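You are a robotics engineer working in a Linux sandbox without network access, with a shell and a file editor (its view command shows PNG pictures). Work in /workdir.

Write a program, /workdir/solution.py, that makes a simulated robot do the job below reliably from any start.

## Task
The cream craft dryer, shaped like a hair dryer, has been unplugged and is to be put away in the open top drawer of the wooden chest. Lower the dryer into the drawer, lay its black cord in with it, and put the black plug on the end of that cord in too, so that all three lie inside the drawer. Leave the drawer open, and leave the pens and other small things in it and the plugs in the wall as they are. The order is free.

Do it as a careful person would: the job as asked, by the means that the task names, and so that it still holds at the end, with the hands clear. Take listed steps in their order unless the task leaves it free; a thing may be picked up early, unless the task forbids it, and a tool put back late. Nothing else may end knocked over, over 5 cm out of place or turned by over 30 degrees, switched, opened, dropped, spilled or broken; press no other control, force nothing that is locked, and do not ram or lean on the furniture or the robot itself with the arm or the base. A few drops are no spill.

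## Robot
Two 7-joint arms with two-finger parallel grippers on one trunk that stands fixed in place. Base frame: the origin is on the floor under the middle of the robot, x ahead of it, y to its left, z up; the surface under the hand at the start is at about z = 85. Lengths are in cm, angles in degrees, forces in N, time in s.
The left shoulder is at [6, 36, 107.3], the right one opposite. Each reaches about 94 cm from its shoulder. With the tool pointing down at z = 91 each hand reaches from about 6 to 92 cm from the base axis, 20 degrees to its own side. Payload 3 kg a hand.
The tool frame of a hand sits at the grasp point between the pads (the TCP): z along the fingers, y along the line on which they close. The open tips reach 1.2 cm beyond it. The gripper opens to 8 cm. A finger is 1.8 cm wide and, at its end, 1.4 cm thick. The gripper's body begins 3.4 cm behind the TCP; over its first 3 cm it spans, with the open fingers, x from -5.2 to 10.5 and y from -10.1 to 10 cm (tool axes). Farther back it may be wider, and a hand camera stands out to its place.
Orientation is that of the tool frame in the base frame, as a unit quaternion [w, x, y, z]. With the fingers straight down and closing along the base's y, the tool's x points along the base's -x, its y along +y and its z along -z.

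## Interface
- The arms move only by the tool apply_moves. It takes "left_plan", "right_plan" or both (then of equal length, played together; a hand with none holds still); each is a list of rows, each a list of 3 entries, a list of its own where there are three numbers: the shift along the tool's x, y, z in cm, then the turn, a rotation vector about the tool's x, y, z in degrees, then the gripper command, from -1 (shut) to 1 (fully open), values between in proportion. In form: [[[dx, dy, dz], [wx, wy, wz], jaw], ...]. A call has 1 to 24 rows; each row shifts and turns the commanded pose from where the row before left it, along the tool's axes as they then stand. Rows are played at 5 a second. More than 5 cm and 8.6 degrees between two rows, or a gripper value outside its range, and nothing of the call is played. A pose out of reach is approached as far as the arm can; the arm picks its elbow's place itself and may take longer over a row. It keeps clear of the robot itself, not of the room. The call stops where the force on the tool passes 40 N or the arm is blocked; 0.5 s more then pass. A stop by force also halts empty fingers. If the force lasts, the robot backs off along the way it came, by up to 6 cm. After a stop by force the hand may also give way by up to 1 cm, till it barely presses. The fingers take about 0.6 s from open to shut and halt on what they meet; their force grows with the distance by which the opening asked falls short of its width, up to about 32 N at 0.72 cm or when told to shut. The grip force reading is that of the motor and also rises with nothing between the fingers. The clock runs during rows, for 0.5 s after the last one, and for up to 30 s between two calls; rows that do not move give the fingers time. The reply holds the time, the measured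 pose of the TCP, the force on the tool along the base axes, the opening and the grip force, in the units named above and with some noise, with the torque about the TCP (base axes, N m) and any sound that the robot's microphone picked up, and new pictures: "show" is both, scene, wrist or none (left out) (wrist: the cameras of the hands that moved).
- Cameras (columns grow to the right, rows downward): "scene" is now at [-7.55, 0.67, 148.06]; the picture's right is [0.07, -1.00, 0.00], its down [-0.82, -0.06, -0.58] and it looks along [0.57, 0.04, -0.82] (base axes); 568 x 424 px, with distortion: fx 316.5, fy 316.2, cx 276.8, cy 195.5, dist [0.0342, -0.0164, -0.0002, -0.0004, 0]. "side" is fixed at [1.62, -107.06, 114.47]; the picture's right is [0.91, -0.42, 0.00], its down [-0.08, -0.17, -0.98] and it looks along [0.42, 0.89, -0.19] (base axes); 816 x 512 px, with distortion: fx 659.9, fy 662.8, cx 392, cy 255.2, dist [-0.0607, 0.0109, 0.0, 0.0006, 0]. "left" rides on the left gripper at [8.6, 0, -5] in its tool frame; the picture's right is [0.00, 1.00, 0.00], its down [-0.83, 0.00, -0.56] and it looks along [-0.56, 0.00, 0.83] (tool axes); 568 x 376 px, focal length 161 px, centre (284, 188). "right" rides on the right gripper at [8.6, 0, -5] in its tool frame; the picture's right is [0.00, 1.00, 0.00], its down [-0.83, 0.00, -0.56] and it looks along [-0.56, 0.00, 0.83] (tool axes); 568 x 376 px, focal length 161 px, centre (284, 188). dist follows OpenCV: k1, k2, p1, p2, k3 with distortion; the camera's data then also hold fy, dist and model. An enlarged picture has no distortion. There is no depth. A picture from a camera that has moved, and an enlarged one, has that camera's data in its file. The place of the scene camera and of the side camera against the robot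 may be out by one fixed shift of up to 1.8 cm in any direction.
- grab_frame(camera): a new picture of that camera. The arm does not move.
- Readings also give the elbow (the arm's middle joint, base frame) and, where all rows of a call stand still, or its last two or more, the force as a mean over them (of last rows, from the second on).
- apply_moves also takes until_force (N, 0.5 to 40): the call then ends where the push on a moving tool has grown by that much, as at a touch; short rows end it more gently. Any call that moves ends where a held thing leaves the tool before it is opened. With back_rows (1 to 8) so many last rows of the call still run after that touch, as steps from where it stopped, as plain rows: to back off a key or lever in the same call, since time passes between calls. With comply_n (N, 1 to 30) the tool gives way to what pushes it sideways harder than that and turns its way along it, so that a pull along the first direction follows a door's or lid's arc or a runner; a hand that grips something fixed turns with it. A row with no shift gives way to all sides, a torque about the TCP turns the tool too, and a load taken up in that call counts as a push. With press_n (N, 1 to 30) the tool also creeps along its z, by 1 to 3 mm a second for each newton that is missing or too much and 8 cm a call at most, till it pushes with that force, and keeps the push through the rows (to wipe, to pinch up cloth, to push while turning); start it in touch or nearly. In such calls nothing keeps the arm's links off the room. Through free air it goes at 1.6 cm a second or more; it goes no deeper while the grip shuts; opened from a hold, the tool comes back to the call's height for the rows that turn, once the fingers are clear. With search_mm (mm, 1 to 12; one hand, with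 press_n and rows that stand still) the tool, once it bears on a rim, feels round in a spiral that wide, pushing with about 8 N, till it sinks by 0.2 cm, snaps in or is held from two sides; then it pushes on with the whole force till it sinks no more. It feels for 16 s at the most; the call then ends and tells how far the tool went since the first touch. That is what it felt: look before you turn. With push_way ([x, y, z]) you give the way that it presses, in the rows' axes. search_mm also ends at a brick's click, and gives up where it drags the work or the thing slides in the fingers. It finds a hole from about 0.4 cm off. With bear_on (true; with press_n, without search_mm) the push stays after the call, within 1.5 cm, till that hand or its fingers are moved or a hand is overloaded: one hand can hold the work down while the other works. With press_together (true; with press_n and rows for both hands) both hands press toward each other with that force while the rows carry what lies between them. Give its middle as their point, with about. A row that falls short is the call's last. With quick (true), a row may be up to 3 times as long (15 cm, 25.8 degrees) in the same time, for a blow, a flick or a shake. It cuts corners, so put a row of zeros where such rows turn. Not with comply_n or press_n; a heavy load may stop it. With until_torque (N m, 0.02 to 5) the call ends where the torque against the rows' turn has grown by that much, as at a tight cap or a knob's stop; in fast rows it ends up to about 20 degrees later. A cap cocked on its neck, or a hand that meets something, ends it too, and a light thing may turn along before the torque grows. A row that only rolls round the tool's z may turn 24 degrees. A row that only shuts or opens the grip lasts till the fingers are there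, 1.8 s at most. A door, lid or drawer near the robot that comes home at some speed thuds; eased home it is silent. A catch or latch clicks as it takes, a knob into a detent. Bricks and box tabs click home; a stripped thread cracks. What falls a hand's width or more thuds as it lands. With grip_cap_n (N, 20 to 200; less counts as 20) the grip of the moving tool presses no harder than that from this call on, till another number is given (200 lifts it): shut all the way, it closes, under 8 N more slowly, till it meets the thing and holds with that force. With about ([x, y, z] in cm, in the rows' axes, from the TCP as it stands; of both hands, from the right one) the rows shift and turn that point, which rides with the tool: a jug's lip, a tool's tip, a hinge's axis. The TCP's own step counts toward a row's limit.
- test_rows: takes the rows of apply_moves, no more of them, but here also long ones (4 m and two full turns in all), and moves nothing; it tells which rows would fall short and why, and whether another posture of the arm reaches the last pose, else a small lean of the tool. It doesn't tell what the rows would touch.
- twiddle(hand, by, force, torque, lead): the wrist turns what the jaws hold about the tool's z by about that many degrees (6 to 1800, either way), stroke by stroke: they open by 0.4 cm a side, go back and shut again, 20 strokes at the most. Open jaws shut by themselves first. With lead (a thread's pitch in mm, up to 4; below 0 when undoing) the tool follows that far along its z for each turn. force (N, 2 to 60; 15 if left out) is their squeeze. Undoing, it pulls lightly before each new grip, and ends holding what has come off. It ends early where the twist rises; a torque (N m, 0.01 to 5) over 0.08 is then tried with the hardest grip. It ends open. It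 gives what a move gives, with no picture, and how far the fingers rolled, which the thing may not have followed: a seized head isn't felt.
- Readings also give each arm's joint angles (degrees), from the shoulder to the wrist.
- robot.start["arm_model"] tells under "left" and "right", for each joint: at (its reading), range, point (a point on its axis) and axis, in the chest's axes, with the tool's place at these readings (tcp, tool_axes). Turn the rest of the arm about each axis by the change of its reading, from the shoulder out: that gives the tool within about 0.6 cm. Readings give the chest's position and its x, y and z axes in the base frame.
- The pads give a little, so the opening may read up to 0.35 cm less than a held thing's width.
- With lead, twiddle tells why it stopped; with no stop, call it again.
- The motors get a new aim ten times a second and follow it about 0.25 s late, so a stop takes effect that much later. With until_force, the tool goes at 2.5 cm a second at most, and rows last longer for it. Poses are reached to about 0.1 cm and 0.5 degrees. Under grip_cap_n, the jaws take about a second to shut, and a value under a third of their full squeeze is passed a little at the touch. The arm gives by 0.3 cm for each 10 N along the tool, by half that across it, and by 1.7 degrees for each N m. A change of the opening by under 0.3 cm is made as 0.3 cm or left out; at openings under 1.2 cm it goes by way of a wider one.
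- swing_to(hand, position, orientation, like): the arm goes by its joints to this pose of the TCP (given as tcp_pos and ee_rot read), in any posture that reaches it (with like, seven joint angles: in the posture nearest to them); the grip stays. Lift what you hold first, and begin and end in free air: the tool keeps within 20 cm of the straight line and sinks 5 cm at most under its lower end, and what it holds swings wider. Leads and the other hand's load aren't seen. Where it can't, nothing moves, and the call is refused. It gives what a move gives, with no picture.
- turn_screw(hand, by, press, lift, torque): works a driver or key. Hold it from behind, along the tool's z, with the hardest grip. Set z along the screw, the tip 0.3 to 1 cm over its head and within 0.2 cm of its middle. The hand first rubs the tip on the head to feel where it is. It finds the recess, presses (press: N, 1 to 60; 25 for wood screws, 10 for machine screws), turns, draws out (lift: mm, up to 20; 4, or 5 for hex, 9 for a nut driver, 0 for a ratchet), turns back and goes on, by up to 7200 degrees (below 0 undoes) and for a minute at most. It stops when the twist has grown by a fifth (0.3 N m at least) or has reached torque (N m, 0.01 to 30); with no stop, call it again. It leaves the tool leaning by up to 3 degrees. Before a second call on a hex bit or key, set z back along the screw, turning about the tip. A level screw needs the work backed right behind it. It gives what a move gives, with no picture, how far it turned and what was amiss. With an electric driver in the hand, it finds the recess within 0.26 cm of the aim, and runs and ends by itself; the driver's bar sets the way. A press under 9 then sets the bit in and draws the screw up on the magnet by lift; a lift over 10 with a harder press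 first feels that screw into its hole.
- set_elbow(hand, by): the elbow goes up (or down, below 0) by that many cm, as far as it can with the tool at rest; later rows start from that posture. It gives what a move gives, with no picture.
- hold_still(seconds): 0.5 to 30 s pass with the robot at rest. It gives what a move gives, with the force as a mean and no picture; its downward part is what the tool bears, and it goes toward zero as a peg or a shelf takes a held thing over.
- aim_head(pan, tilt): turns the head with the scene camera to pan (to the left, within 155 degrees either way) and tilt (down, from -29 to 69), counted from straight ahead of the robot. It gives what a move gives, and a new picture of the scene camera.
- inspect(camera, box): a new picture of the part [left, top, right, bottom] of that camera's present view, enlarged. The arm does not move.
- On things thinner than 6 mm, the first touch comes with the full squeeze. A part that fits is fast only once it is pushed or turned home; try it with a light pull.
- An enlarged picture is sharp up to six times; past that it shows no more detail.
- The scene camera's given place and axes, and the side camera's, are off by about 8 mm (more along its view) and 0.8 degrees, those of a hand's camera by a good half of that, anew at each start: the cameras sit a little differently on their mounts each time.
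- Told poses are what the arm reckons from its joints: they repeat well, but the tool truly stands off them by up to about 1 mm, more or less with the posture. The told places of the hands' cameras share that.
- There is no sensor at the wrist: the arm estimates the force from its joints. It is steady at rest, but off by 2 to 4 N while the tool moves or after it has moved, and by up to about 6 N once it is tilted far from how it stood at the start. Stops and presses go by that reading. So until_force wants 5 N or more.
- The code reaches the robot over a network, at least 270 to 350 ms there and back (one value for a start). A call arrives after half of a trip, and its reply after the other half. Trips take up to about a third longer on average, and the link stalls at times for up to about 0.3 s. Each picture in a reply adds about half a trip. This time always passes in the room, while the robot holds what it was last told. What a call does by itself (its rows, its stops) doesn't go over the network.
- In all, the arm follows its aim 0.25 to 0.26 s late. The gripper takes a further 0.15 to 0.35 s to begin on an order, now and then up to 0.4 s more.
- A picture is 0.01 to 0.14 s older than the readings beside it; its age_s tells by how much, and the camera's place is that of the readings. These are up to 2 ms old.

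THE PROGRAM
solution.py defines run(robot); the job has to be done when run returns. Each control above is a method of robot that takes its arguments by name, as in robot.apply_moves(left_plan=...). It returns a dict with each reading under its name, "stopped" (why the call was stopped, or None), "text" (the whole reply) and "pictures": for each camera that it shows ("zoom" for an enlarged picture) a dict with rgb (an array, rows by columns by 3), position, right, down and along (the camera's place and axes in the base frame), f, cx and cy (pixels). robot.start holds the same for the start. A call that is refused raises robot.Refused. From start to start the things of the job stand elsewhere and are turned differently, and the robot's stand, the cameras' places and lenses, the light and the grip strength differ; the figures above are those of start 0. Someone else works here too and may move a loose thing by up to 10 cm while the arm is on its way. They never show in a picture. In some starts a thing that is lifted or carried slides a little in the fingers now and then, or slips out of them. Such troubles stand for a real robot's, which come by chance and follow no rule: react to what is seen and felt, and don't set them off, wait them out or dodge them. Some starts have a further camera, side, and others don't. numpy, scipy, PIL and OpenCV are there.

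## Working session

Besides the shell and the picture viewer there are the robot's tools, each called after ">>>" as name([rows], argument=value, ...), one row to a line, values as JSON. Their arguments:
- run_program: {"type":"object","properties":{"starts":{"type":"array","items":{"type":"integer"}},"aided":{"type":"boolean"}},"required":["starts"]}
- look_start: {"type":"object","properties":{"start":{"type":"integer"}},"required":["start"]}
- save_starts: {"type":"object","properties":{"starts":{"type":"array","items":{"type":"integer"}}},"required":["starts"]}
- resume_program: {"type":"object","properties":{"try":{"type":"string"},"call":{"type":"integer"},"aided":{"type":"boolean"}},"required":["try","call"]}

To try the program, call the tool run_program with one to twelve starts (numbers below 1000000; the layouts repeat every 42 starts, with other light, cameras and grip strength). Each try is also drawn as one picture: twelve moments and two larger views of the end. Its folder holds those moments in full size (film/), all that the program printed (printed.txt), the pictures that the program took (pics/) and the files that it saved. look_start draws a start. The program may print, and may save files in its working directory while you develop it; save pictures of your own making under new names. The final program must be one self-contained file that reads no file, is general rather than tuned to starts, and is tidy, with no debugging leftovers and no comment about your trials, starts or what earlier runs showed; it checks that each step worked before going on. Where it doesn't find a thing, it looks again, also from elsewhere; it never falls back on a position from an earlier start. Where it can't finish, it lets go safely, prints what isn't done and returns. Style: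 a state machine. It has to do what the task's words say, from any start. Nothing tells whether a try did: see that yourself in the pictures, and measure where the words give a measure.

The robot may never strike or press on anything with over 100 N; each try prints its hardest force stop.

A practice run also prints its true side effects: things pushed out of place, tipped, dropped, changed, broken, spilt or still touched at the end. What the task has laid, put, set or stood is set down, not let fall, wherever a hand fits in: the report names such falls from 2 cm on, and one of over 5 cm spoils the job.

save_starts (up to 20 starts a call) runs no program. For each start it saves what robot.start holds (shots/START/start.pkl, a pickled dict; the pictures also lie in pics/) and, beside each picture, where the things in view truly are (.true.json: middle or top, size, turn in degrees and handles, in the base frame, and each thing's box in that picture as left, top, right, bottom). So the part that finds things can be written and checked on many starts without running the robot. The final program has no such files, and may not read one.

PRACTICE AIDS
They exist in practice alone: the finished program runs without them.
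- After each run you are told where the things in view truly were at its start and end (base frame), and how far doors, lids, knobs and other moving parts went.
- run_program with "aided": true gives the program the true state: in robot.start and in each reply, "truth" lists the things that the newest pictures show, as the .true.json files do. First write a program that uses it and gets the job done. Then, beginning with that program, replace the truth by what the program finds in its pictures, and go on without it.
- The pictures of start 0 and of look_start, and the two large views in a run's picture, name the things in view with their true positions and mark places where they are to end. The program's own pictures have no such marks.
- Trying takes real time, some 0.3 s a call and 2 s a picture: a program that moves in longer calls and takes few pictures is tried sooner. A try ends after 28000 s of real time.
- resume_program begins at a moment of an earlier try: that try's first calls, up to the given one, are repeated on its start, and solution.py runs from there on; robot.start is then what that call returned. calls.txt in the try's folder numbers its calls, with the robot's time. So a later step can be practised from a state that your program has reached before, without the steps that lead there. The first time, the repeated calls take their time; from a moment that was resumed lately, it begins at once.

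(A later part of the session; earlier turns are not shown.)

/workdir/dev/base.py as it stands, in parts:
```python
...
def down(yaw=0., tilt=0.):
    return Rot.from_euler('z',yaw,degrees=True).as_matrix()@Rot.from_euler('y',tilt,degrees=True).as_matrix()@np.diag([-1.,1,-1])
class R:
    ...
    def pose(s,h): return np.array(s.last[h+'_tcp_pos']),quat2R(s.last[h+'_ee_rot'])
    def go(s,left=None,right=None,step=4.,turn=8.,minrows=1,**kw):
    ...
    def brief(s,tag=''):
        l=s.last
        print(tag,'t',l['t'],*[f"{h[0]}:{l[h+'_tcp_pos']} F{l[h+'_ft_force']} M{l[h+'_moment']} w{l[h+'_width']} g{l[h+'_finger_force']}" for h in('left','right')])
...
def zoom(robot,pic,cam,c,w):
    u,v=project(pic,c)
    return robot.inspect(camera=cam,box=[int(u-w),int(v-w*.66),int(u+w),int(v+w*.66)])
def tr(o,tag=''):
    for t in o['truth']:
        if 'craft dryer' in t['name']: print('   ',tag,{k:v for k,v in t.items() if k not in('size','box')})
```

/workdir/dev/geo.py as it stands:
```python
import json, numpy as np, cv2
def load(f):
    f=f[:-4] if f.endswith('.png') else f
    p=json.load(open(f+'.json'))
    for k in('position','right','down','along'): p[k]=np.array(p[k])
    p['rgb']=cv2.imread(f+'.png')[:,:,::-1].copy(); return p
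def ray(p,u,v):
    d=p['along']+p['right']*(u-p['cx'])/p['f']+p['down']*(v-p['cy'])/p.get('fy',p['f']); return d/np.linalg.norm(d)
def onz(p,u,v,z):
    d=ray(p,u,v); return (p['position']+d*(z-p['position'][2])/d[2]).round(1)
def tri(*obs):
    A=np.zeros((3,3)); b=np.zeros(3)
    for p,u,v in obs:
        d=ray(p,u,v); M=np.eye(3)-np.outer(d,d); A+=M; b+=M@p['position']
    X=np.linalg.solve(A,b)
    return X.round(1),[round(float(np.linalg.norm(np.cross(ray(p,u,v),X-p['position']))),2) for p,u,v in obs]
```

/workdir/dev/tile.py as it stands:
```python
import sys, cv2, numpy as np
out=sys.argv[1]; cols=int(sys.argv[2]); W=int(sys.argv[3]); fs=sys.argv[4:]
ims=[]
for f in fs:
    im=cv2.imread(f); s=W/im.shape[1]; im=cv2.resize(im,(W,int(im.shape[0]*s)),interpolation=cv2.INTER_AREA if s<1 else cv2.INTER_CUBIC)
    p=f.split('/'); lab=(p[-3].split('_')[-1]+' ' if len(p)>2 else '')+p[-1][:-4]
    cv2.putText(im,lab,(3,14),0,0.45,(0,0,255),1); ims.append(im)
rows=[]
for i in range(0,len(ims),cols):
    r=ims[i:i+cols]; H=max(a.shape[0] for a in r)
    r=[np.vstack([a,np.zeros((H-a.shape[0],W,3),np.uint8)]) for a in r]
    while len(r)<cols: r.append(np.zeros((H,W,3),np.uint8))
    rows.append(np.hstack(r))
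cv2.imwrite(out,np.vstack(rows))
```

View /workdir/dev/t.png

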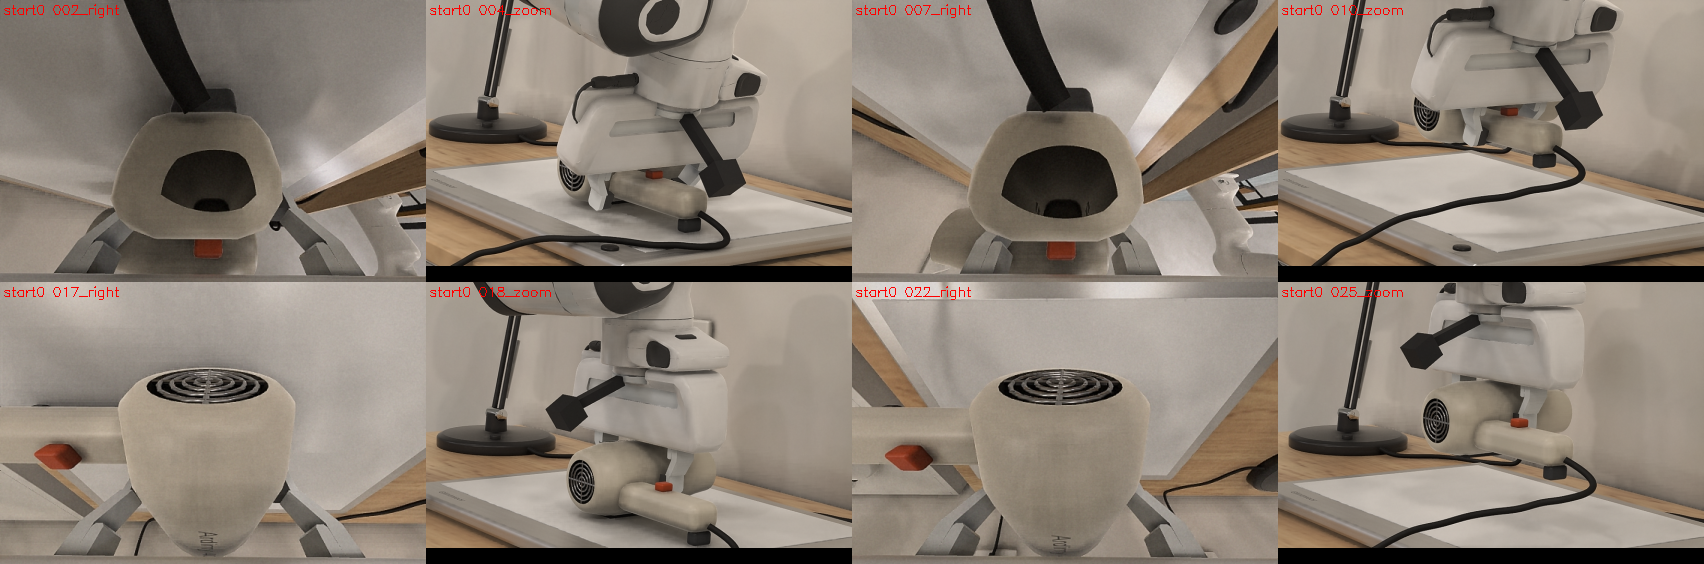

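View /workdir/dev/u.png

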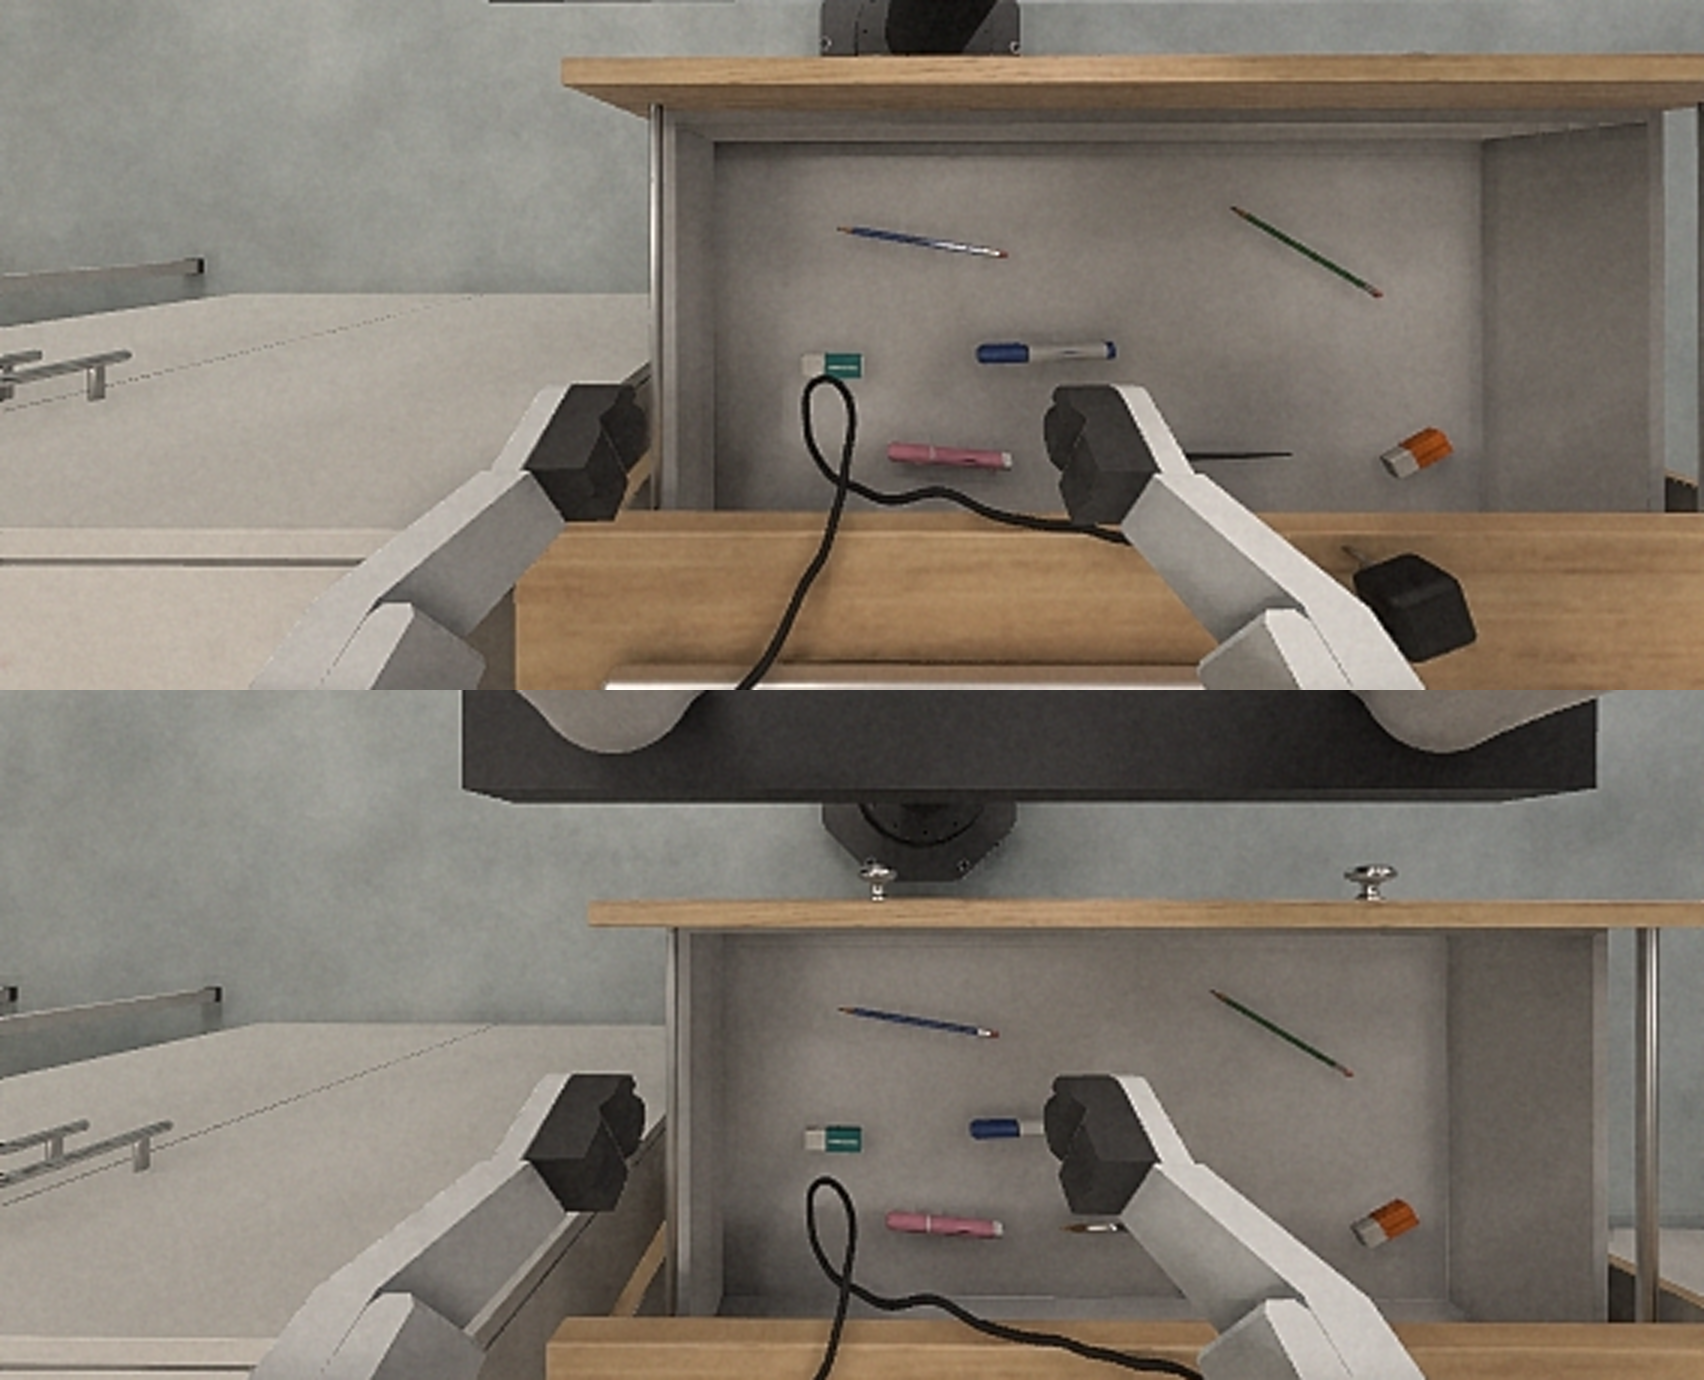

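```bash
cd /workdir/dev; python3 -c "
from geo import *
D='../runs/004_start0/pics/'
A=load(D+'001_left');B=load(D+'001_right');C=load(D+'002_right')
b=lambda X,Y:(B,(X+.5)/3,(Y+.5)/3+120); c=lambda X,Y:(C,(X+.5)/3,(Y-690+.5)/3+120)
print('front outer corner',tri(b(562,59),c(588,901)))
print('front inner corner',tri(b(562,85),c(588,926)))
print('top corner',tri(b(516,575),c(548,1338)))
print('floor corner L',onz(*b(1481,142),63.6),'R',onz(*b(714,142),63.6))
print('green tip',tri(b(1231,207),c(1211,990)),tri(b(1381,295),c(1352,1075)))
print('blue',tri(b(837,229),c(837,1009)),tri(b(1007,255),c(998,1034)))
print('rail L',tri(b(1703,300),c(1648,1090)),'wall L top',tri(b(1655,300),c(1600,1090)), 'rail front R',tri(b(657,104),c(673,928)))
print('edge lower',onz(*b(1400,513),82.5),onz(*b(1400,531),85))
print('back',onz(*c(1450,1300),63.6))
print('A front', tri((A,404.5,139.5),c(1900,901)))
"

```

```text
front outer corner (array([ 26.3, -33.8,  82.4]), [0.03, 0.03])
front inner corner (array([ 28.1, -33.7,  82.7]), [0.04, 0.04])
top corner (array([ 68.2, -44.3,  71.3]), [0.4, 0.4])
floor corner L [29.7 50.5 63.6] R [ 29.4 -29.3  63.6]
green tip (array([36.3, 23.8, 64.6]), [0.03, 0.03]) (array([45.2, 38. , 65.5]), [0.02, 0.02])
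blue (array([ 38.4, -16.6,  64.1]), [0.1, 0.1]) (array([41.2,  0.9, 64.3]), [0.05, 0.05])
rail L (array([44.6, 60.8, 70.8]), [0.04, 0.04]) wall L top (array([44.5, 55.7, 71.2]), [0.11, 0.11]) rail front R (array([ 28.5, -29.1,  78.8]), [0.03, 0.03])
edge lower [56.  20.7 82.5] [55.5 17.8 85. ]
back [70.8 50.9 63.6]
A front (array([26.9, 51.3, 85.9]), [0.66, 0.66])
```

```bash
cd /workdir; cat dev/base.py > solution.py; cat >> solution.py <<'E'
def run(robot):
    r=R(robot); side=robot.start['pictures']['side']
    r.go(left=([35,30,110],down()),right=([30,-55,95],down()))
    r.go(left=([25,55,100],down()),show='both')
    robot.inspect(camera='side',box=[250,0,650,300])
    robot.aim_head(pan=15,tilt=35)
    robot.inspect(camera='scene',box=[80,40,400,280])
    r.go(left=([42,55,108],down(0,-45)),right=([45,5,108],down(50,-45)),show='wrist')
    r.go(left=([42,30,108],down(0,-45)),right=([30,-20,108],down(20,-45)),show='wrist')
E
```

```text
(no output)
```

>>> run_program(starts=[35])

```text
start 35: the program ran to its end; ended at 16 s after 7 calls; force stops 0; side effects: none; picture: runs/006_start35/film.png
truly, at the start (base frame, cm): craft dryer middle [77.5, -15.1, 90.9], turned 0.0 degrees; top craft chest drawer inside top [49.2, 10.0, 63.6], turned -90.0 degrees; craft dryer cord middle [66.9, 4.1, 87.0]; craft dryer plug middle [73.8, 28.3, 86.9], turned 168.0 degrees; light box power button middle [63.8, -24.5, 87.2], slid to -0.0 (shut 0.0, open 0.2); dryer switch middle [73.8, -17.8, 91.5], slid to 0.0 (shut 0.0, open 1.4); light box middle [77.8, -8.0, 86.1], turned -90.0 degrees; rubber stamp middle [65.0, 50.0, 88.9], turned 0.0 degrees; top craft chest drawer middle [42.5, 10.0, 68.1], slid to 30.0 (shut 0.0, open 39.3)
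truly, at the end (base frame, cm): craft dryer middle [77.5, -15.1, 90.9], turned 0.0 degrees; top craft chest drawer inside top [49.2, 10.0, 63.6], turned -90.0 degrees; craft dryer cord middle [66.9, 4.1, 87.0]; craft dryer plug middle [73.8, 28.3, 86.9], turned 168.0 degrees; rubber stamp middle [65.0, 50.0, 88.9], turned 0.0 degrees; light box power button middle [63.8, -24.5, 87.2], slid to -0.0 (shut 0.0, open 0.2); dryer switch middle [73.8, -17.8, 91.5], slid to 0.0 (shut 0.0, open 1.4); pencil middle [40.5, 31.2, 63.9], turned -121.0 degrees
truly, parts that move: light box power button slides from 0 (shut) to 2 (open) mm: -0 at the start, -0 to -0 on the way, -0 at the end; dryer switch slides from 0 (shut) to 14 (open) mm: 0 at the start, 0 to 0 on the way, 0 at the end; top craft chest drawer slides from 0 (shut) to 393 (open) mm: 300 at the start, 300 to 300 on the way, 300 at the end
```

```bash
cd /workdir; ls runs/006_start35/pics/*.png | grep -v 000_; python3 dev/tile.py dev/t.png 3 568 $(ls runs/006_start35/pics/*.png | grep -v 000_)
```

```text
runs/006_start35/pics/002_left.png
runs/006_start35/pics/002_scene.png
runs/006_start35/pics/003_zoom.png
runs/006_start35/pics/004_scene.png
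runs/006_start35/pics/005_zoom.png
runs/006_start35/pics/006_left.png
runs/006_start35/pics/006_right.png
runs/006_start35/pics/008_left.png
runs/006_start35/pics/008_right.png
```

View /workdir/dev/t.png

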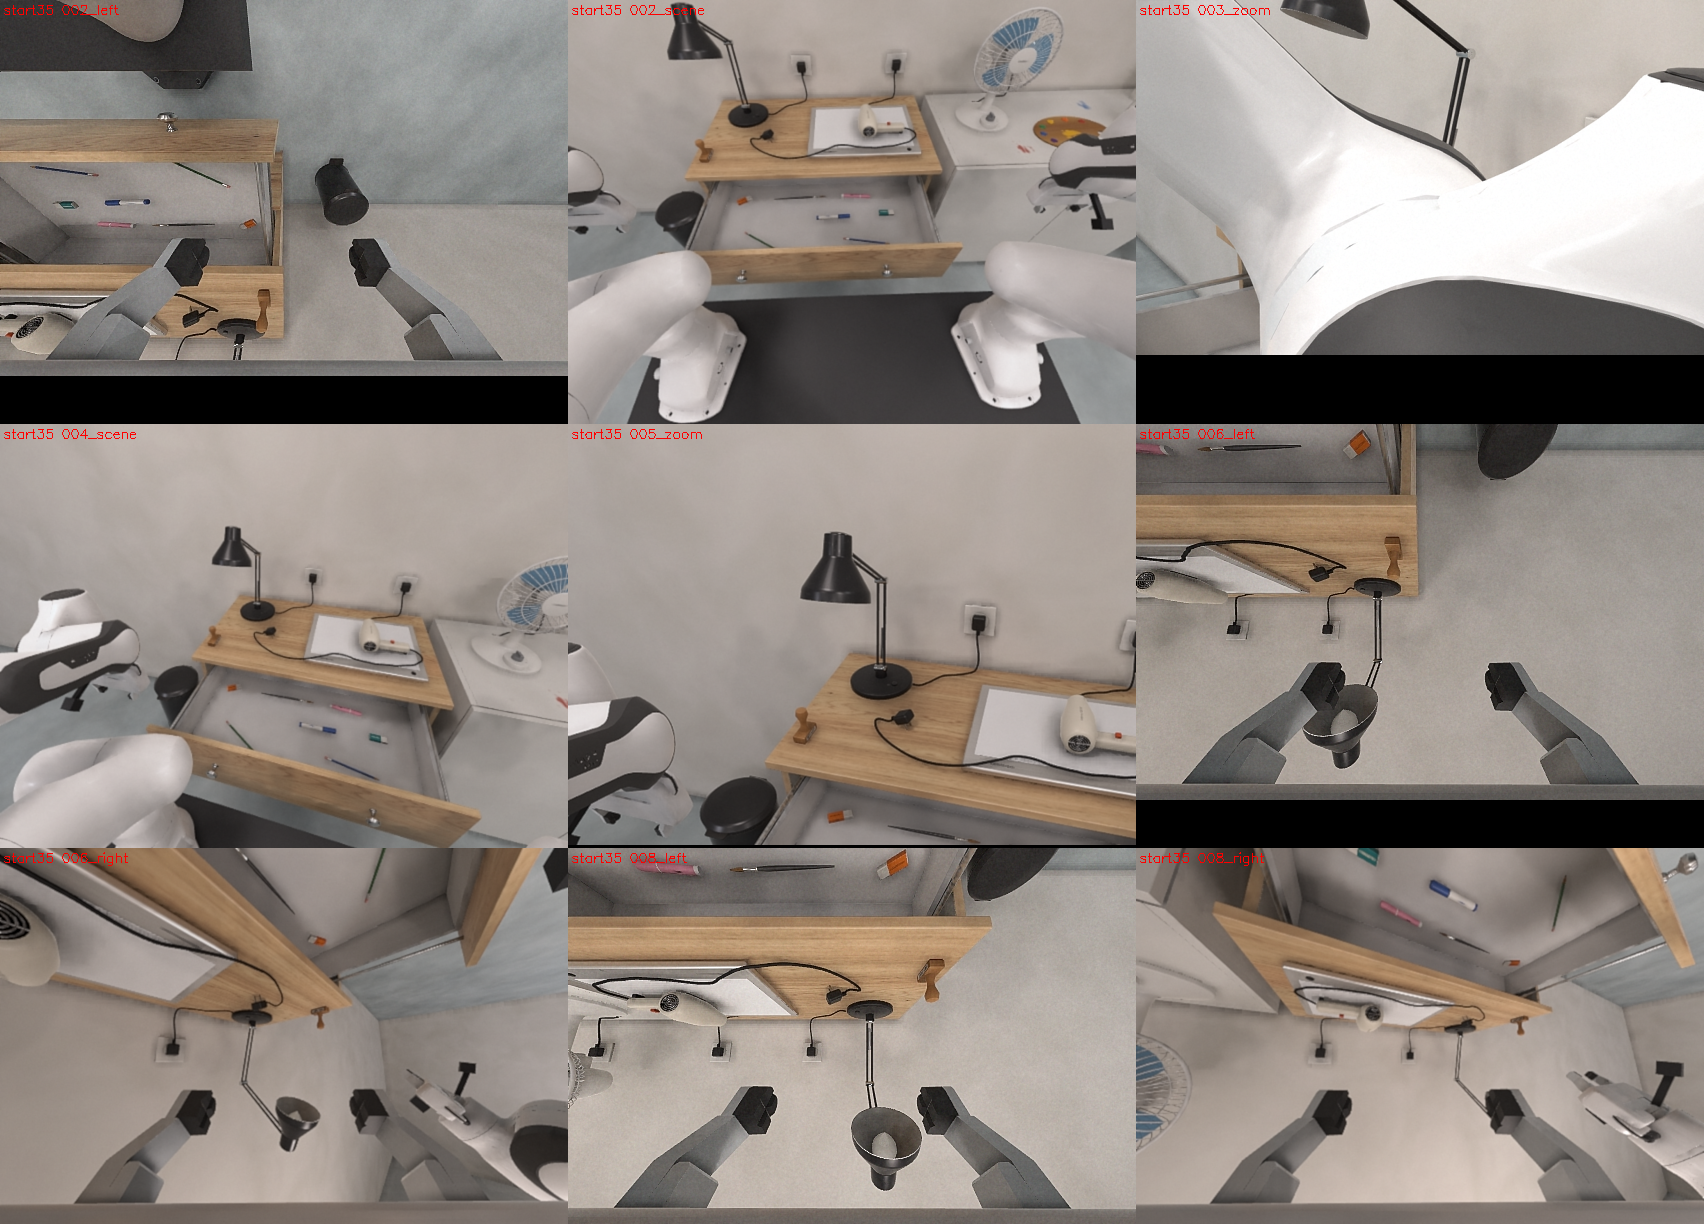

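```bash
cd /workdir/dev; python3 -c "
from geo import *
D='../runs/006_start35/pics/'
A=load(D+'006_left');B=load(D+'006_right');C=load(D+'008_left');Z=load(D+'005_zoom')
a=lambda X,Y:(A,X-1136,Y-424); b=lambda X,Y:(B,X,Y-848); c=lambda X,Y:(C,X-568,Y-848); z=lambda X,Y:(Z,X-568,Y-424)
print('elbow',tri(a(1378,661),b(244,1082),c(870,1083),z(882,580)))
print('base top',tri(a(1378,592),b(251,1020),c(870,1014),z(881,677)))
print('rim centre',tri(a(1340,711),b(297,1110),c(886,1133),z(836,597)))
print('cap top',tri(a(1349,763),b(288,1147),c(883,1184),z(838,535)))
print('rim L/R',onz(*z(801,597),116),onz(*z(871,597),116), 'rim width', 70/C['f']*np.dot(np.array([69,40,116])-C['position'],C['along']))
print('base', onz(*z(850,680),87),onz(*z(912,680),87),onz(*z(881,664),87),onz(*z(881,696),87))
"

```

```text
elbow (array([ 95.2,  39.4, 111.9]), [0.3, 0.2, 0.63, 1.01])
base top (array([91.7, 39.4, 86.1]), [0.25, 0.26, 0.84, 0.87])
rim centre (array([ 68.1,  39.1, 118.5]), [0.46, 0.37, 1.0, 0.95])
cap top (array([ 71.7,  39.4, 129.5]), [1.13, 0.39, 0.66, 1.44])
rim L/R [ 70.9  47.2 116. ] [ 74.5  33.6 116. ] rim width 14.77895809051457
base [86.  45.3 87. ] [90.2 29.5 87. ] [95.9 40.  87. ] [81.1 35.1 87. ]
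```

```bash
cd /workdir; cat >> dev/base.py <<'E'
def unit(v): v=np.asarray(v,float); return v/np.linalg.norm(v)
def wrist(h,p,Q):
    S=np.array([6,36 if h=='left' else -36,107.3]); z=Q[:,2]; a=p-S
    for i in range(6):
        u=unit(a-(a@z)*z); W=p-20.7*z-8.8*u; d=np.linalg.norm(W-S); e=(W-S)/d
        up=unit(np.array([0,0,1.])-e[2]*e); dd=min(d,71.9); t=(32.66**2-39.28**2+dd*dd)/2/dd
        E=S+t*e+np.sqrt(max(32.66**2-t*t,0))*up; f=unit(W-E); n=unit(up-(up@f)*f); a=f*np.cos(.2116)-n*np.sin(.2116)
    return W,E,d
def leaned(yaw,fx=0,fy=0):
    """fingers point forward by fx, to the left by fy degrees"""
    return Rot.from_rotvec(np.radians([fy,-fx,0])).as_matrix()@down(yaw)
def truth(robot,T):
    o=robot.grab_frame(camera='scene')
    for t in o['truth']: T[t['name']]=t
    return o
E
cat dev/base.py > dev/proto.py; cat >> dev/proto.py <<'E'
def run(robot):
    r=R(robot); side=robot.start['pictures']['side']
    T={t['name']:t for t in robot.start['truth']}
    O=np.array(T['top craft chest drawer inside']['top'])-[49.2,10,63.6]
    def snap(): truth(robot,T); zoom(robot,side,'side',O+[45,10,82],230)
    def grab_plug():
        for k in range(3):
            t=T['craft dryer plug']; p=np.array(t['centre'])+[0,0,.4]
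            yaw=(t['yaw']+90+90)%180-90
            for fx in range(0,50,5):
                Q=leaned(yaw,fx,10)
                if wrist('left',p+[0,0,5],Q)[2]<69: break
            r.go(left=([min(p[0]-8,50),p[1]-3,97],Q,1)); r.go(left=(p-Q[:,2]*6,Q,1))
            truth(robot,T)
            if np.linalg.norm(np.array(T['craft dryer plug']['centre'])+[0,0,.4]-p)>1: print('PLUG MOVED',p,T['craft dryer plug']); continue
            r.go(left=(p,Q),step=1,until_force=8); r.go(left=(r.pose('left')[0],Q,-1)); r.brief('plug')
            r.go(left=(p+[-1,-1,5],Q),step=1.5); r.brief('lift'); return Q,yaw
    def grab_dryer(yaw):
        for k in range(3):
            t=T['craft dryer']; a=t['yaw']; g=np.array(t['centre'])+Rot.from_euler('z',a,degrees=True).apply([-0.3,5.1,0.4])
            for fx in range(0,50,5):
                Q=leaned(a+yaw,fx)
                if wrist('right',g+[0,0,10],Q)[2]<69: break
            r.go(right=(g-Q[:,2]*9,Q,1)); truth(robot,T)
            if np.linalg.norm(np.array(T['craft dryer']['centre'])-t['centre'])>.5: print('DRYER MOVED',t,T['craft dryer']); continue
            r.go(right=(g,Q),step=1,until_force=8); r.go(right=(r.pose('right')[0],Q,-1)); r.brief('dryer')
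            r.go(right=(g+[0,0,6],Q),step=1.5); r.brief('lift'); return Rot.from_euler('z',-a,degrees=True).as_matrix()@Q
    def put(h,p,Q):
        r.go(**{h:(p+[0,0,3],Q)},step=2); r.go(**{h:(p-[0,0,.5],Q)},step=.5,until_force=6); r.brief('put')
        q=r.pose(h)[0]; r.go(**{h:(q,Q,1)}); r.go(**{h:(q+[0,0,32],Q)})
    rz=lambda a: Rot.from_euler('z',a,degrees=True).as_matrix()
    if MODE=='S1':
        Q,yaw=grab_plug()
        r.go(left=(O+[45,20,95],Q),step=2.5); r.go(left=(O+[48,28,92],down(0)),step=2.5); snap()
        put('left',O+[48,28,66.3],down(0)); r.go(left=([35,50,105],down(0))); snap()
        Q=grab_dryer(0)
        r.go(right=(O+[42,-8,100],Q),step=2.5); snap()
        r.go(right=(O+[43,16,92],Q),step=2.5); snap()
        put('right',O+[43,16,67.7],Q)
    if MODE=='Y':
        Q,yaw=grab_plug()
        r.go(left=(O+[48,22,96],Q),step=2.5); r.go(left=(O+[45,30,100],down(-45)),step=2.5); snap()
        r.go(right=([50,-20,105],down(90)));r.go(right=([55,-15,105],down(170)))
        Q=grab_dryer(180)
        r.go(right=(O+[55,-8,103],rz(-90)@Q),left=(O+[42,40,110],down(-60)),step=2.5); snap()
        r.go(right=(O+[41,6,100],rz(-179)@Q),left=(O+[44,42,122],down(-60)),step=2.5); snap()
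        put('right',O+[41,6,67.7],rz(-179)@Q); r.go(right=([35,-35,105],down(0))); snap()
        for p in ([52,42,112],[45,47,102],[33,45,94],[36,32,90]):
            r.go(left=(O+p,down(-30)),step=2.5)
        snap(); r.go(left=(O+[44,28,86],down(0)),step=2.5)
        put('left',O+[46,28,66.3],down(0))
    r.go(left=([30,40,105],down(0,34)),right=([35,-15,105],down(0,34)),show='both'); truth(robot,T)
    tr(dict(truth=T.values()))
E
(cat dev/proto.py; echo "MODE='S1'") > solution.py
```

```text
(no output)
```

>>> run_program(starts=[0,1,3], aided=true)

```text
start 0: the program ran to its end; ended at 64 s after 34 calls; force stops 0; side effects: none; picture: runs/007_start0/film.png
truly, at the start (base frame, cm): craft dryer middle [77.5, -15.1, 90.9], turned 0.0 degrees; top craft chest drawer inside top [49.2, 10.0, 63.6], turned -90.0 degrees; craft dryer cord middle [58.2, -11.3, 84.8]; craft dryer plug middle [56.4, 14.1, 87.1], turned 18.0 degrees; light box power button middle [63.8, -24.5, 87.2], slid to -0.0 (shut 0.0, open 0.2); dryer switch middle [73.8, -17.8, 91.5], slid to 0.0 (shut 0.0, open 1.4); light box middle [77.8, -8.0, 86.1], turned -90.0 degrees; rubber stamp middle [65.0, 50.0, 88.9], turned 0.0 degrees; desk lamp middle [80.9, 40.0, 107.8], turned -90.0 degrees; desk lamp switch middle [88.1, 35.3, 87.2], slid to -0.0 (shut 0.0, open 0.2); eraser middle [51.9, -17.1, 64.1], turned -91.0 degrees; desk fan vanes middle [81.1, -59.0, 111.5], turned to 0.0 degrees (shut 0.0, open 180.0); desk fan speed dial middle [78.3, -59.0, 89.7], turned to 0.0 degrees (shut 0.0, open 120.0); desk fan middle [85.3, -59.0, 104.9], turned -90.0 degrees; highlighter middle [61.1, -5.3, 64.4], turned -95.0 degrees
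truly, at the end (base frame, cm): craft dryer middle [43.8, 10.8, 67.4], turned 6.0 degrees; top craft chest drawer inside top [49.2, 10.0, 63.6], turned -90.0 degrees; craft dryer cord middle [37.8, 4.5, 66.2]; craft dryer plug middle [47.3, 22.6, 65.1], turned -8.0 degrees; light box power button middle [63.8, -24.5, 87.2], slid to -0.0 (shut 0.0, open 0.2); rubber stamp middle [65.0, 50.0, 88.9], turned 0.0 degrees; pencil middle [40.7, -8.3, 63.9], turned -108.0 degrees; pencil middle [40.5, 31.2, 63.9], turned -121.0 degrees; dryer switch middle [40.4, 7.7, 67.9], slid to 0.0 (shut 0.0, open 1.4); eraser middle [51.9, -17.1, 64.1], turned -91.0 degrees
truly, parts that move: light box power button slides from 0 (shut) to 2 (open) mm: -0 at the start, -0 to -0 on the way, -0 at the end; dryer switch slides from 0 (shut) to 14 (open) mm: 0 at the start, 0 to 0 on the way, 0 at the end; desk lamp switch slides from 0 (shut) to 2 (open) mm: -0 at the start, -0 to -0 on the way, -0 at the end; desk fan vanes turns from 0 (shut) to 180 (open) degrees: 0 at the start, 0 to 0 on the way, 0 at the end; desk fan speed dial turns from 0 (shut) to 120 (open) degrees: 0 at the start, 0 to 0 on the way, 0 at the end; top craft chest drawer slides from 0 (shut) to 393 (open) mm: 300 at the start, 300 to 300 on the way, 300 at the end; middle craft chest drawer slides from 0 (shut) to 393 (open) mm: 0 at the start, 0 to 0 on the way, 0 at the end
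plug t 9.6 l:[56.42, 14.07, 87.52] F[-0.3, -0.3, -1.7] M[0.01, -0.08, 0.17] w3.57 g32.0 r:[56.37, -25.83, 104.14] F[-0.3, 1.4, 0.8] M[-0.1, -0.15, 0.03] w8.02 g0.1
lift t 11.3 l:[55.36, 13.17, 92.5] F[0.0, -0.5, -3.6] M[0.13, 0.11, -0.09] w3.57 g31.7 r:[56.39, -25.82, 104.13] F[0.1, 1.9, 1.3] M[-0.12, -0.09, 0.02] w8.02 g0.0
STOPPED stopped in row 8 (left hand): the force on the tool changed by as much as was asked; the commanded pose now lies on the row's line, as far along as the tool got
put t 23.2 l:[47.95, 27.94, 66.07] F[0.4, 0.5, 0.8] M[-0.13, -0.05, 0.06] w3.57 g32.0 r:[56.37, -25.84, 104.14] F[-0.2, 1.4, 0.3] M[0.02, -0.09, 0.05] w8.02 g0.0
dryer t 39.8 l:[35.01, 49.94, 105.04] F[-1.1, 0.3, -0.8] M[-0.08, 0.01, -0.12] w8.02 g0.0 r:[77.02, -9.85, 91.15] F[1.2, 2.0, 1.1] M[-0.23, -0.01, 0.09] w7.18 g31.3
lift t 41.7 l:[35.03, 49.94, 105.04] F[-0.9, 0.1, -1.1] M[-0.07, 0.03, -0.12] w8.02 g0.1 r:[77.04, -9.85, 97.24] F[0.3, 1.4, -2.6] M[0.13, -0.2, -0.17] w7.18 g32.0
STOPPED stopped in row 8 (right hand): the force on the tool changed by as much as was asked; the commanded pose now lies on the row's line, as far along as the tool got
put t 56.3 l:[35.01, 49.94, 105.04] F[-0.1, 0.7, -0.4] M[-0.04, 0.0, -0.02] w8.02 g0.1 r:[43.01, 16.02, 67.73] F[1.6, 1.9, -0.6] M[0.1, -0.18, 0.07] w7.18 g31.8
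     {'name': 'craft dryer', 'centre': [43.8, 10.8, 67.4], 'yaw': 6.0, 'tilt': 2, 'foot_top_z': [63.4, 71.4]}
     {'name': 'craft dryer cord', 'centre': [37.8, 4.5, 66.2], 'corners': [[47.1, 21.3, 68.0], [29.3, -4.2, 63.9], [31.8, -9.0, 66.6], [49.0, 19.5, 68.4]], 'top_z': 70.3}
     {'name': 'craft dryer plug', 'centre': [47.3, 22.6, 65.1], 'yaw': -8.0, 'tilt': 45, 'foot_top_z': [62.2, 68.1]}

start 1: the program ran to its end; ended at 63 s after 34 calls; force stops 0; side effects: craft dryer was let fall 2 cm into its place; picture: runs/007_start1/film.png
truly, at the start (base frame, cm): craft dryer middle [82.5, -5.1, 90.9], turned 0.0 degrees; top craft chest drawer inside top [54.2, 20.0, 63.6], turned -90.0 degrees; craft dryer cord middle [65.6, 4.4, 87.3]; craft dryer plug middle [77.6, 32.4, 86.9], turned 21.0 degrees; light box power button middle [68.8, -14.5, 87.2], slid to -0.0 (shut 0.0, open 0.2); dryer switch middle [78.8, -7.8, 91.5], slid to 0.0 (shut 0.0, open 1.4); light box middle [82.8, 2.0, 86.1], turned -90.0 degrees; desk fan vanes middle [86.1, -49.0, 111.5], turned to 0.0 degrees (shut 0.0, open 180.0); desk fan speed dial middle [83.3, -49.0, 89.7], turned to 0.0 degrees (shut 0.0, open 120.0); desk fan middle [90.3, -49.0, 104.9], turned -90.0 degrees; light box plug middle [108.8, -14.0, 100.0], turned -90.0 degrees; rubber stamp middle [70.0, 60.0, 88.9], turned 0.0 degrees; eraser middle [56.9, -7.1, 64.1], turned -91.0 degrees; light box cord middle [105.0, -9.0, 87.8]
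truly, at the end (base frame, cm): craft dryer middle [52.1, 21.9, 67.6], turned 26.0 degrees; top craft chest drawer inside top [54.2, 20.0, 63.6], turned -90.0 degrees; craft dryer cord middle [44.3, 13.1, 66.2]; craft dryer plug middle [53.0, 36.9, 65.7], turned 49.0 degrees; light box power button middle [68.8, -14.5, 87.2], slid to -0.0 (shut 0.0, open 0.2); pencil middle [45.5, 41.2, 63.9], turned -121.0 degrees
truly, parts that move: light box power button slides from 0 (shut) to 2 (open) mm: -0 at the start, -0 to -0 on the way, -0 at the end; dryer switch slides from 0 (shut) to 14 (open) mm: 0 at the start, 0 to 0 on the way, 0 at the end; desk fan vanes turns from 0 (shut) to 180 (open) degrees: 0 at the start, 0 to 0 on the way, 0 at the end; desk fan speed dial turns from 0 (shut) to 120 (open) degrees: 0 at the start, 0 to 0 on the way, 0 at the end; top craft chest drawer slides from 0 (shut) to 393 (open) mm: 300 at the start, 299.6 to 300 on the way, 299.7 at the end; desk lamp switch slides from 0 (shut) to 2 (open) mm: -0 at the start, -0 to -0 on the way, -0 at the end; middle craft chest drawer slides from 0 (shut) to 393 (open) mm: 0 at the start, 0 to 0 on the way, 0 at the end
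plug t 10.5 l:[77.74, 32.44, 87.3] F[-0.3, -0.1, 0.1] M[0.03, -0.07, 0.11] w3.6 g35.6 r:[65.07, -15.3, 106.89] F[0.4, 1.5, 0.6] M[-0.26, -0.01, -0.07] w8.01 g0.0
lift t 12.1 l:[76.61, 31.38, 92.18] F[-0.6, 0.0, -1.6] M[-0.11, -0.12, -0.21] w3.6 g35.1 r:[65.08, -15.3, 106.88] F[0.7, 1.6, 1.5] M[-0.3, 0.0, 0.05] w8.01 g0.0
STOPPED stopped in row 8 (left hand): the force on the tool changed by as much as was asked; the commanded pose now lies on the row's line, as far along as the tool got
put t 24.5 l:[52.94, 38.02, 66.02] F[-0.3, 0.2, 0.5] M[-0.17, 0.13, 0.12] w3.57 g34.6 r:[65.07, -15.3, 106.88] F[0.3, 0.2, 0.8] M[0.01, -0.03, -0.13] w8.01 g0.0
STOPPED stopped in row 10 (right hand): the force on the tool changed by as much as was asked; the commanded pose now lies on the row's line, as far along as the tool got
dryer t 40.2 l:[34.99, 50.02, 105.01] F[-0.5, 0.7, -0.8] M[-0.05, -0.05, 0.1] w8.01 g0.1 r:[81.61, 0.14, 92.34] F[1.7, 3.9, 3.4] M[-0.24, 0.17, -0.29] w7.17 g34.7
lift t 41.8 l:[35.01, 50.01, 105.0] F[-1.0, 1.1, -0.3] M[-0.13, -0.07, 0.07] w8.01 g0.0 r:[82.18, -0.1, 97.15] F[0.4, 4.3, -5.2] M[-0.28, 0.06, -0.29] w7.0 g28.9
STOPPED stopped in row 11 (right hand): the arm was blocked; the commanded pose is now the measured one
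STOPPED stopped in row 3 (right hand): the arm was blocked (forearm on something outside); the commanded pose is now the measured one
put t 55.1 l:[34.98, 50.0, 105.01] F[-0.3, -0.1, -0.2] M[0.07, 0.02, 0.07] w8.01 g0.2 r:[48.28, 26.6, 73.52] F[0.8, 3.1, -4.7] M[-0.28, -0.05, -0.15] w6.86 g31.5
STOPPED stopped in row 1 (right hand): the arm was blocked; the commanded pose is now the measured one
     {'name': 'craft dryer', 'centre': [52.1, 21.9, 67.6], 'yaw': 26.0, 'tilt': 4, 'foot_top_z': [63.2, 72.1]}
     {'name': 'craft dryer cord', 'centre': [44.3, 13.1, 66.2], 'corners': [[35.6, 20.8, 67.0], [35.3, -0.4, 68.9], [51.9, 2.5, 63.8], [56.8, 34.9, 64.5]], 'top_z': 72.9}
     {'name': 'craft dryer plug', 'centre': [53.0, 36.9, 65.7], 'yaw': 49.0, 'tilt': 44, 'foot_top_z': [62.3, 69.1]}

start 3: the program ran to its end; ended at 61 s after 34 calls; force stops 0; side effects: none; picture: runs/007_start3/film.png
truly, at the start (base frame, cm): craft dryer middle [77.5, -10.1, 90.9], turned 0.0 degrees; top craft chest drawer inside top [49.2, 15.0, 63.6], turned -90.0 degrees; craft dryer cord middle [58.2, 4.8, 84.9]; craft dryer plug middle [58.6, 25.4, 87.0], turned 161.0 degrees; light box power button middle [63.8, -19.5, 87.2], slid to -0.0 (shut 0.0, open 0.2); dryer switch middle [73.8, -12.8, 91.5], slid to 0.0 (shut 0.0, open 1.4); rubber stamp middle [65.0, 55.0, 88.9], turned 0.0 degrees; light box middle [77.8, -3.0, 86.1], turned -90.0 degrees; desk lamp middle [80.9, 45.0, 107.8], turned -90.0 degrees; desk lamp switch middle [88.1, 40.3, 87.2], slid to -0.0 (shut 0.0, open 0.2); eraser middle [51.9, -12.1, 64.1], turned -91.0 degrees; highlighter middle [61.1, -0.3, 64.4], turned -95.0 degrees; light box cord middle [100.0, -14.0, 87.8]; light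 box plug middle [103.8, -19.0, 100.0], turned -90.0 degrees; eraser middle [60.8, 47.0, 64.1], turned -61.0 degrees; pencil middle [40.5, 36.2, 63.9], turned -121.0 degrees
truly, at the end (base frame, cm): craft dryer middle [44.0, 16.3, 67.2], turned 17.0 degrees; top craft chest drawer inside top [49.2, 15.0, 63.6], turned -90.0 degrees; craft dryer cord middle [39.0, 13.2, 67.9]; craft dryer plug middle [43.9, 29.3, 66.0], turned 53.0 degrees; light box power button middle [63.8, -19.5, 87.2], slid to -0.0 (shut 0.0, open 0.2); rubber stamp middle [65.0, 55.0, 88.9], turned 0.0 degrees; pencil middle [40.5, 36.2, 63.9], turned -121.0 degrees; pencil middle [39.8, -2.8, 63.9], turned -99.0 degrees; eraser middle [51.9, -12.1, 64.1], turned -91.0 degrees
truly, parts that move: light box power button slides from 0 (shut) to 2 (open) mm: -0 at the start, -0 to -0 on the way, -0 at the end; dryer switch slides from 0 (shut) to 14 (open) mm: 0 at the start, 0 to 0 on the way, 0 at the end; desk lamp switch slides from 0 (shut) to 2 (open) mm: -0 at the start, -0 to -0 on the way, -0 at the end; top craft chest drawer slides from 0 (shut) to 393 (open) mm: 300 at the start, 300 to 300 on the way, 300 at the end; desk fan vanes turns from 0 (shut) to 180 (open) degrees: 0 at the start, 0 to 0 on the way, 0 at the end
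plug t 9.0 l:[58.63, 25.34, 87.43] F[0.8, 0.8, -2.3] M[-0.12, 0.24, 0.1] w3.62 g35.1 r:[60.67, -15.0, 104.02] F[-0.8, -1.1, -2.5] M[0.1, -0.08, 0.02] w7.99 g0.1
lift t 10.6 l:[57.56, 24.49, 92.39] F[1.2, 2.3, -2.3] M[-0.18, -0.11, -0.01] w3.6 g35.2 r:[60.68, -15.0, 104.01] F[-0.7, -1.2, 0.5] M[0.1, -0.07, 0.06] w7.99 g0.1
STOPPED stopped in row 7 (left hand): the force on the tool changed by as much as was asked; the commanded pose now lies on the row's line, as far along as the tool got
put t 21.9 l:[47.91, 32.96, 65.93] F[-0.5, 1.1, 0.0] M[-0.11, -0.14, -0.13] w3.56 g35.5 r:[60.67, -15.01, 104.02] F[-2.5, -2.0, -1.3] M[0.18, -0.16, -0.02] w7.99 g0.1
dryer t 37.5 l:[35.08, 49.92, 105.0] F[2.7, -0.7, -1.7] M[0.14, 0.15, -0.2] w7.99 g0.1 r:[77.3, -4.96, 91.22] F[-0.4, -1.7, -1.1] M[0.31, 0.13, 0.19] w7.18 g35.6
lift t 39.5 l:[35.08, 49.92, 105.0] F[0.4, -0.8, -3.0] M[0.06, -0.12, -0.2] w7.99 g0.0 r:[77.27, -4.97, 97.28] F[0.6, 1.6, -3.7] M[-0.11, 0.08, -0.08] w7.18 g35.2
STOPPED stopped in row 8 (right hand): the force on the tool changed by as much as was asked; the commanded pose now lies on the row's line, as far along as the tool got
put t 53.6 l:[35.08, 49.93, 104.99] F[-0.9, 2.3, -1.8] M[-0.19, -0.26, -0.17] w7.99 g0.1 r:[43.04, 21.07, 67.74] F[1.5, -1.8, -2.0] M[0.25, 0.1, 0.22] w7.18 g35.1
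     {'name': 'craft dryer', 'centre': [44.0, 16.3, 67.2], 'yaw': 17.0, 'tilt': 1, 'foot_top_z': [63.4, 71.0]}
     {'name': 'craft dryer cord', 'centre': [39.0, 13.2, 67.9], 'corners': [[46.2, 36.0, 67.9], [30.2, -0.8, 73.4], [41.1, -2.0, 65.6], [46.6, 35.7, 66.5]], 'top_z': 75.3}
     {'name': 'craft dryer plug', 'centre': [43.9, 29.3, 66.0], 'yaw': 53.0, 'tilt': 90, 'foot_top_z': [63.5, 68.4]}
```

View /workdir/runs/007_start3/film.png

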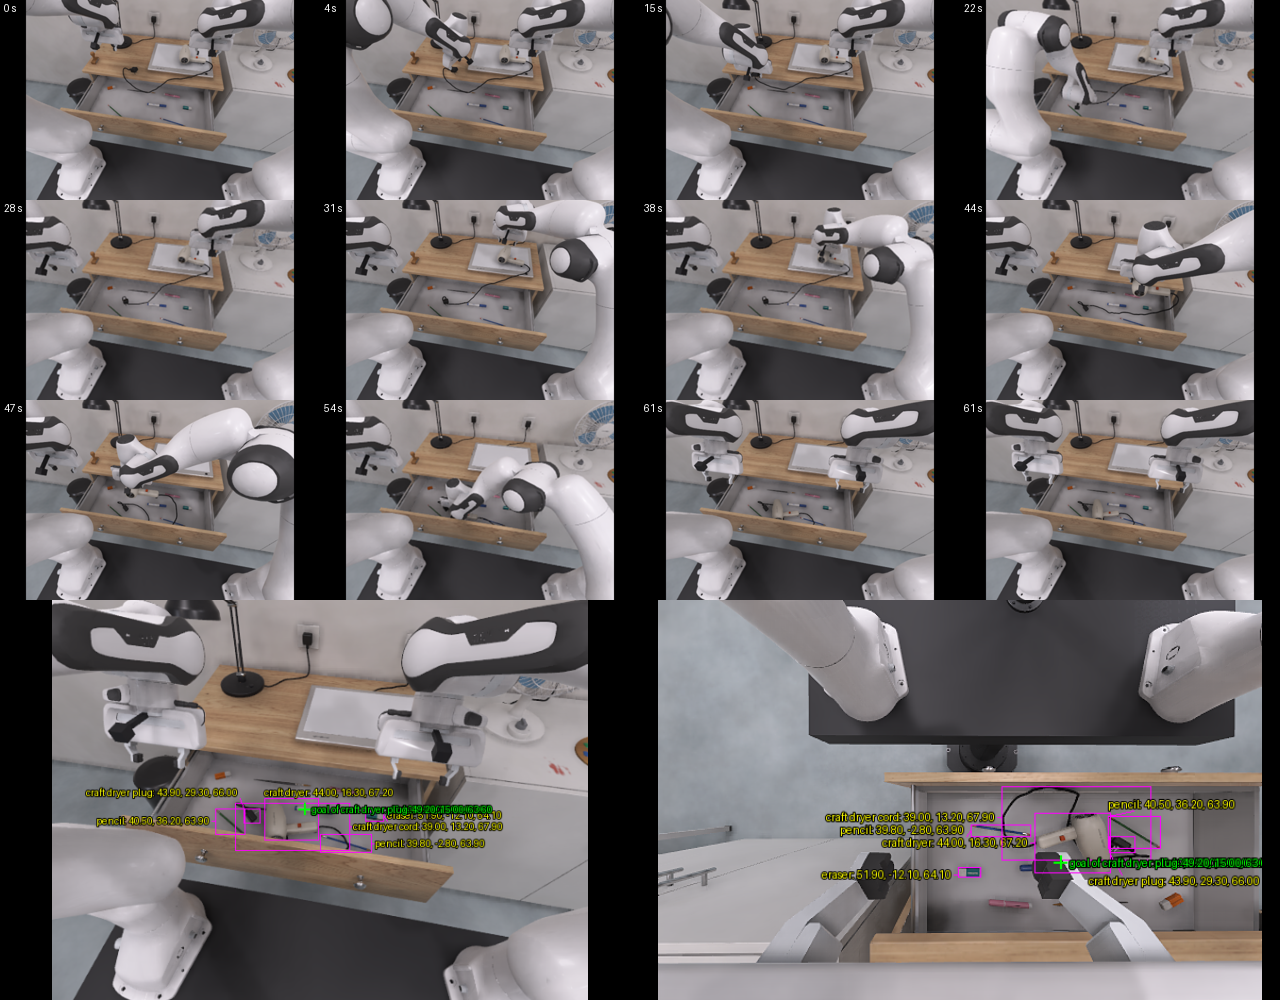

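```bash
cd /workdir; python3 dev/tile.py dev/t.png 4 426 $(for s in 0 1 3; do ls runs/007_start$s/pics/*zoom.png | tail -3;  ls runs/007_start$s/pics/*right.png | tail -1; done)
```

```text
(no output)
```

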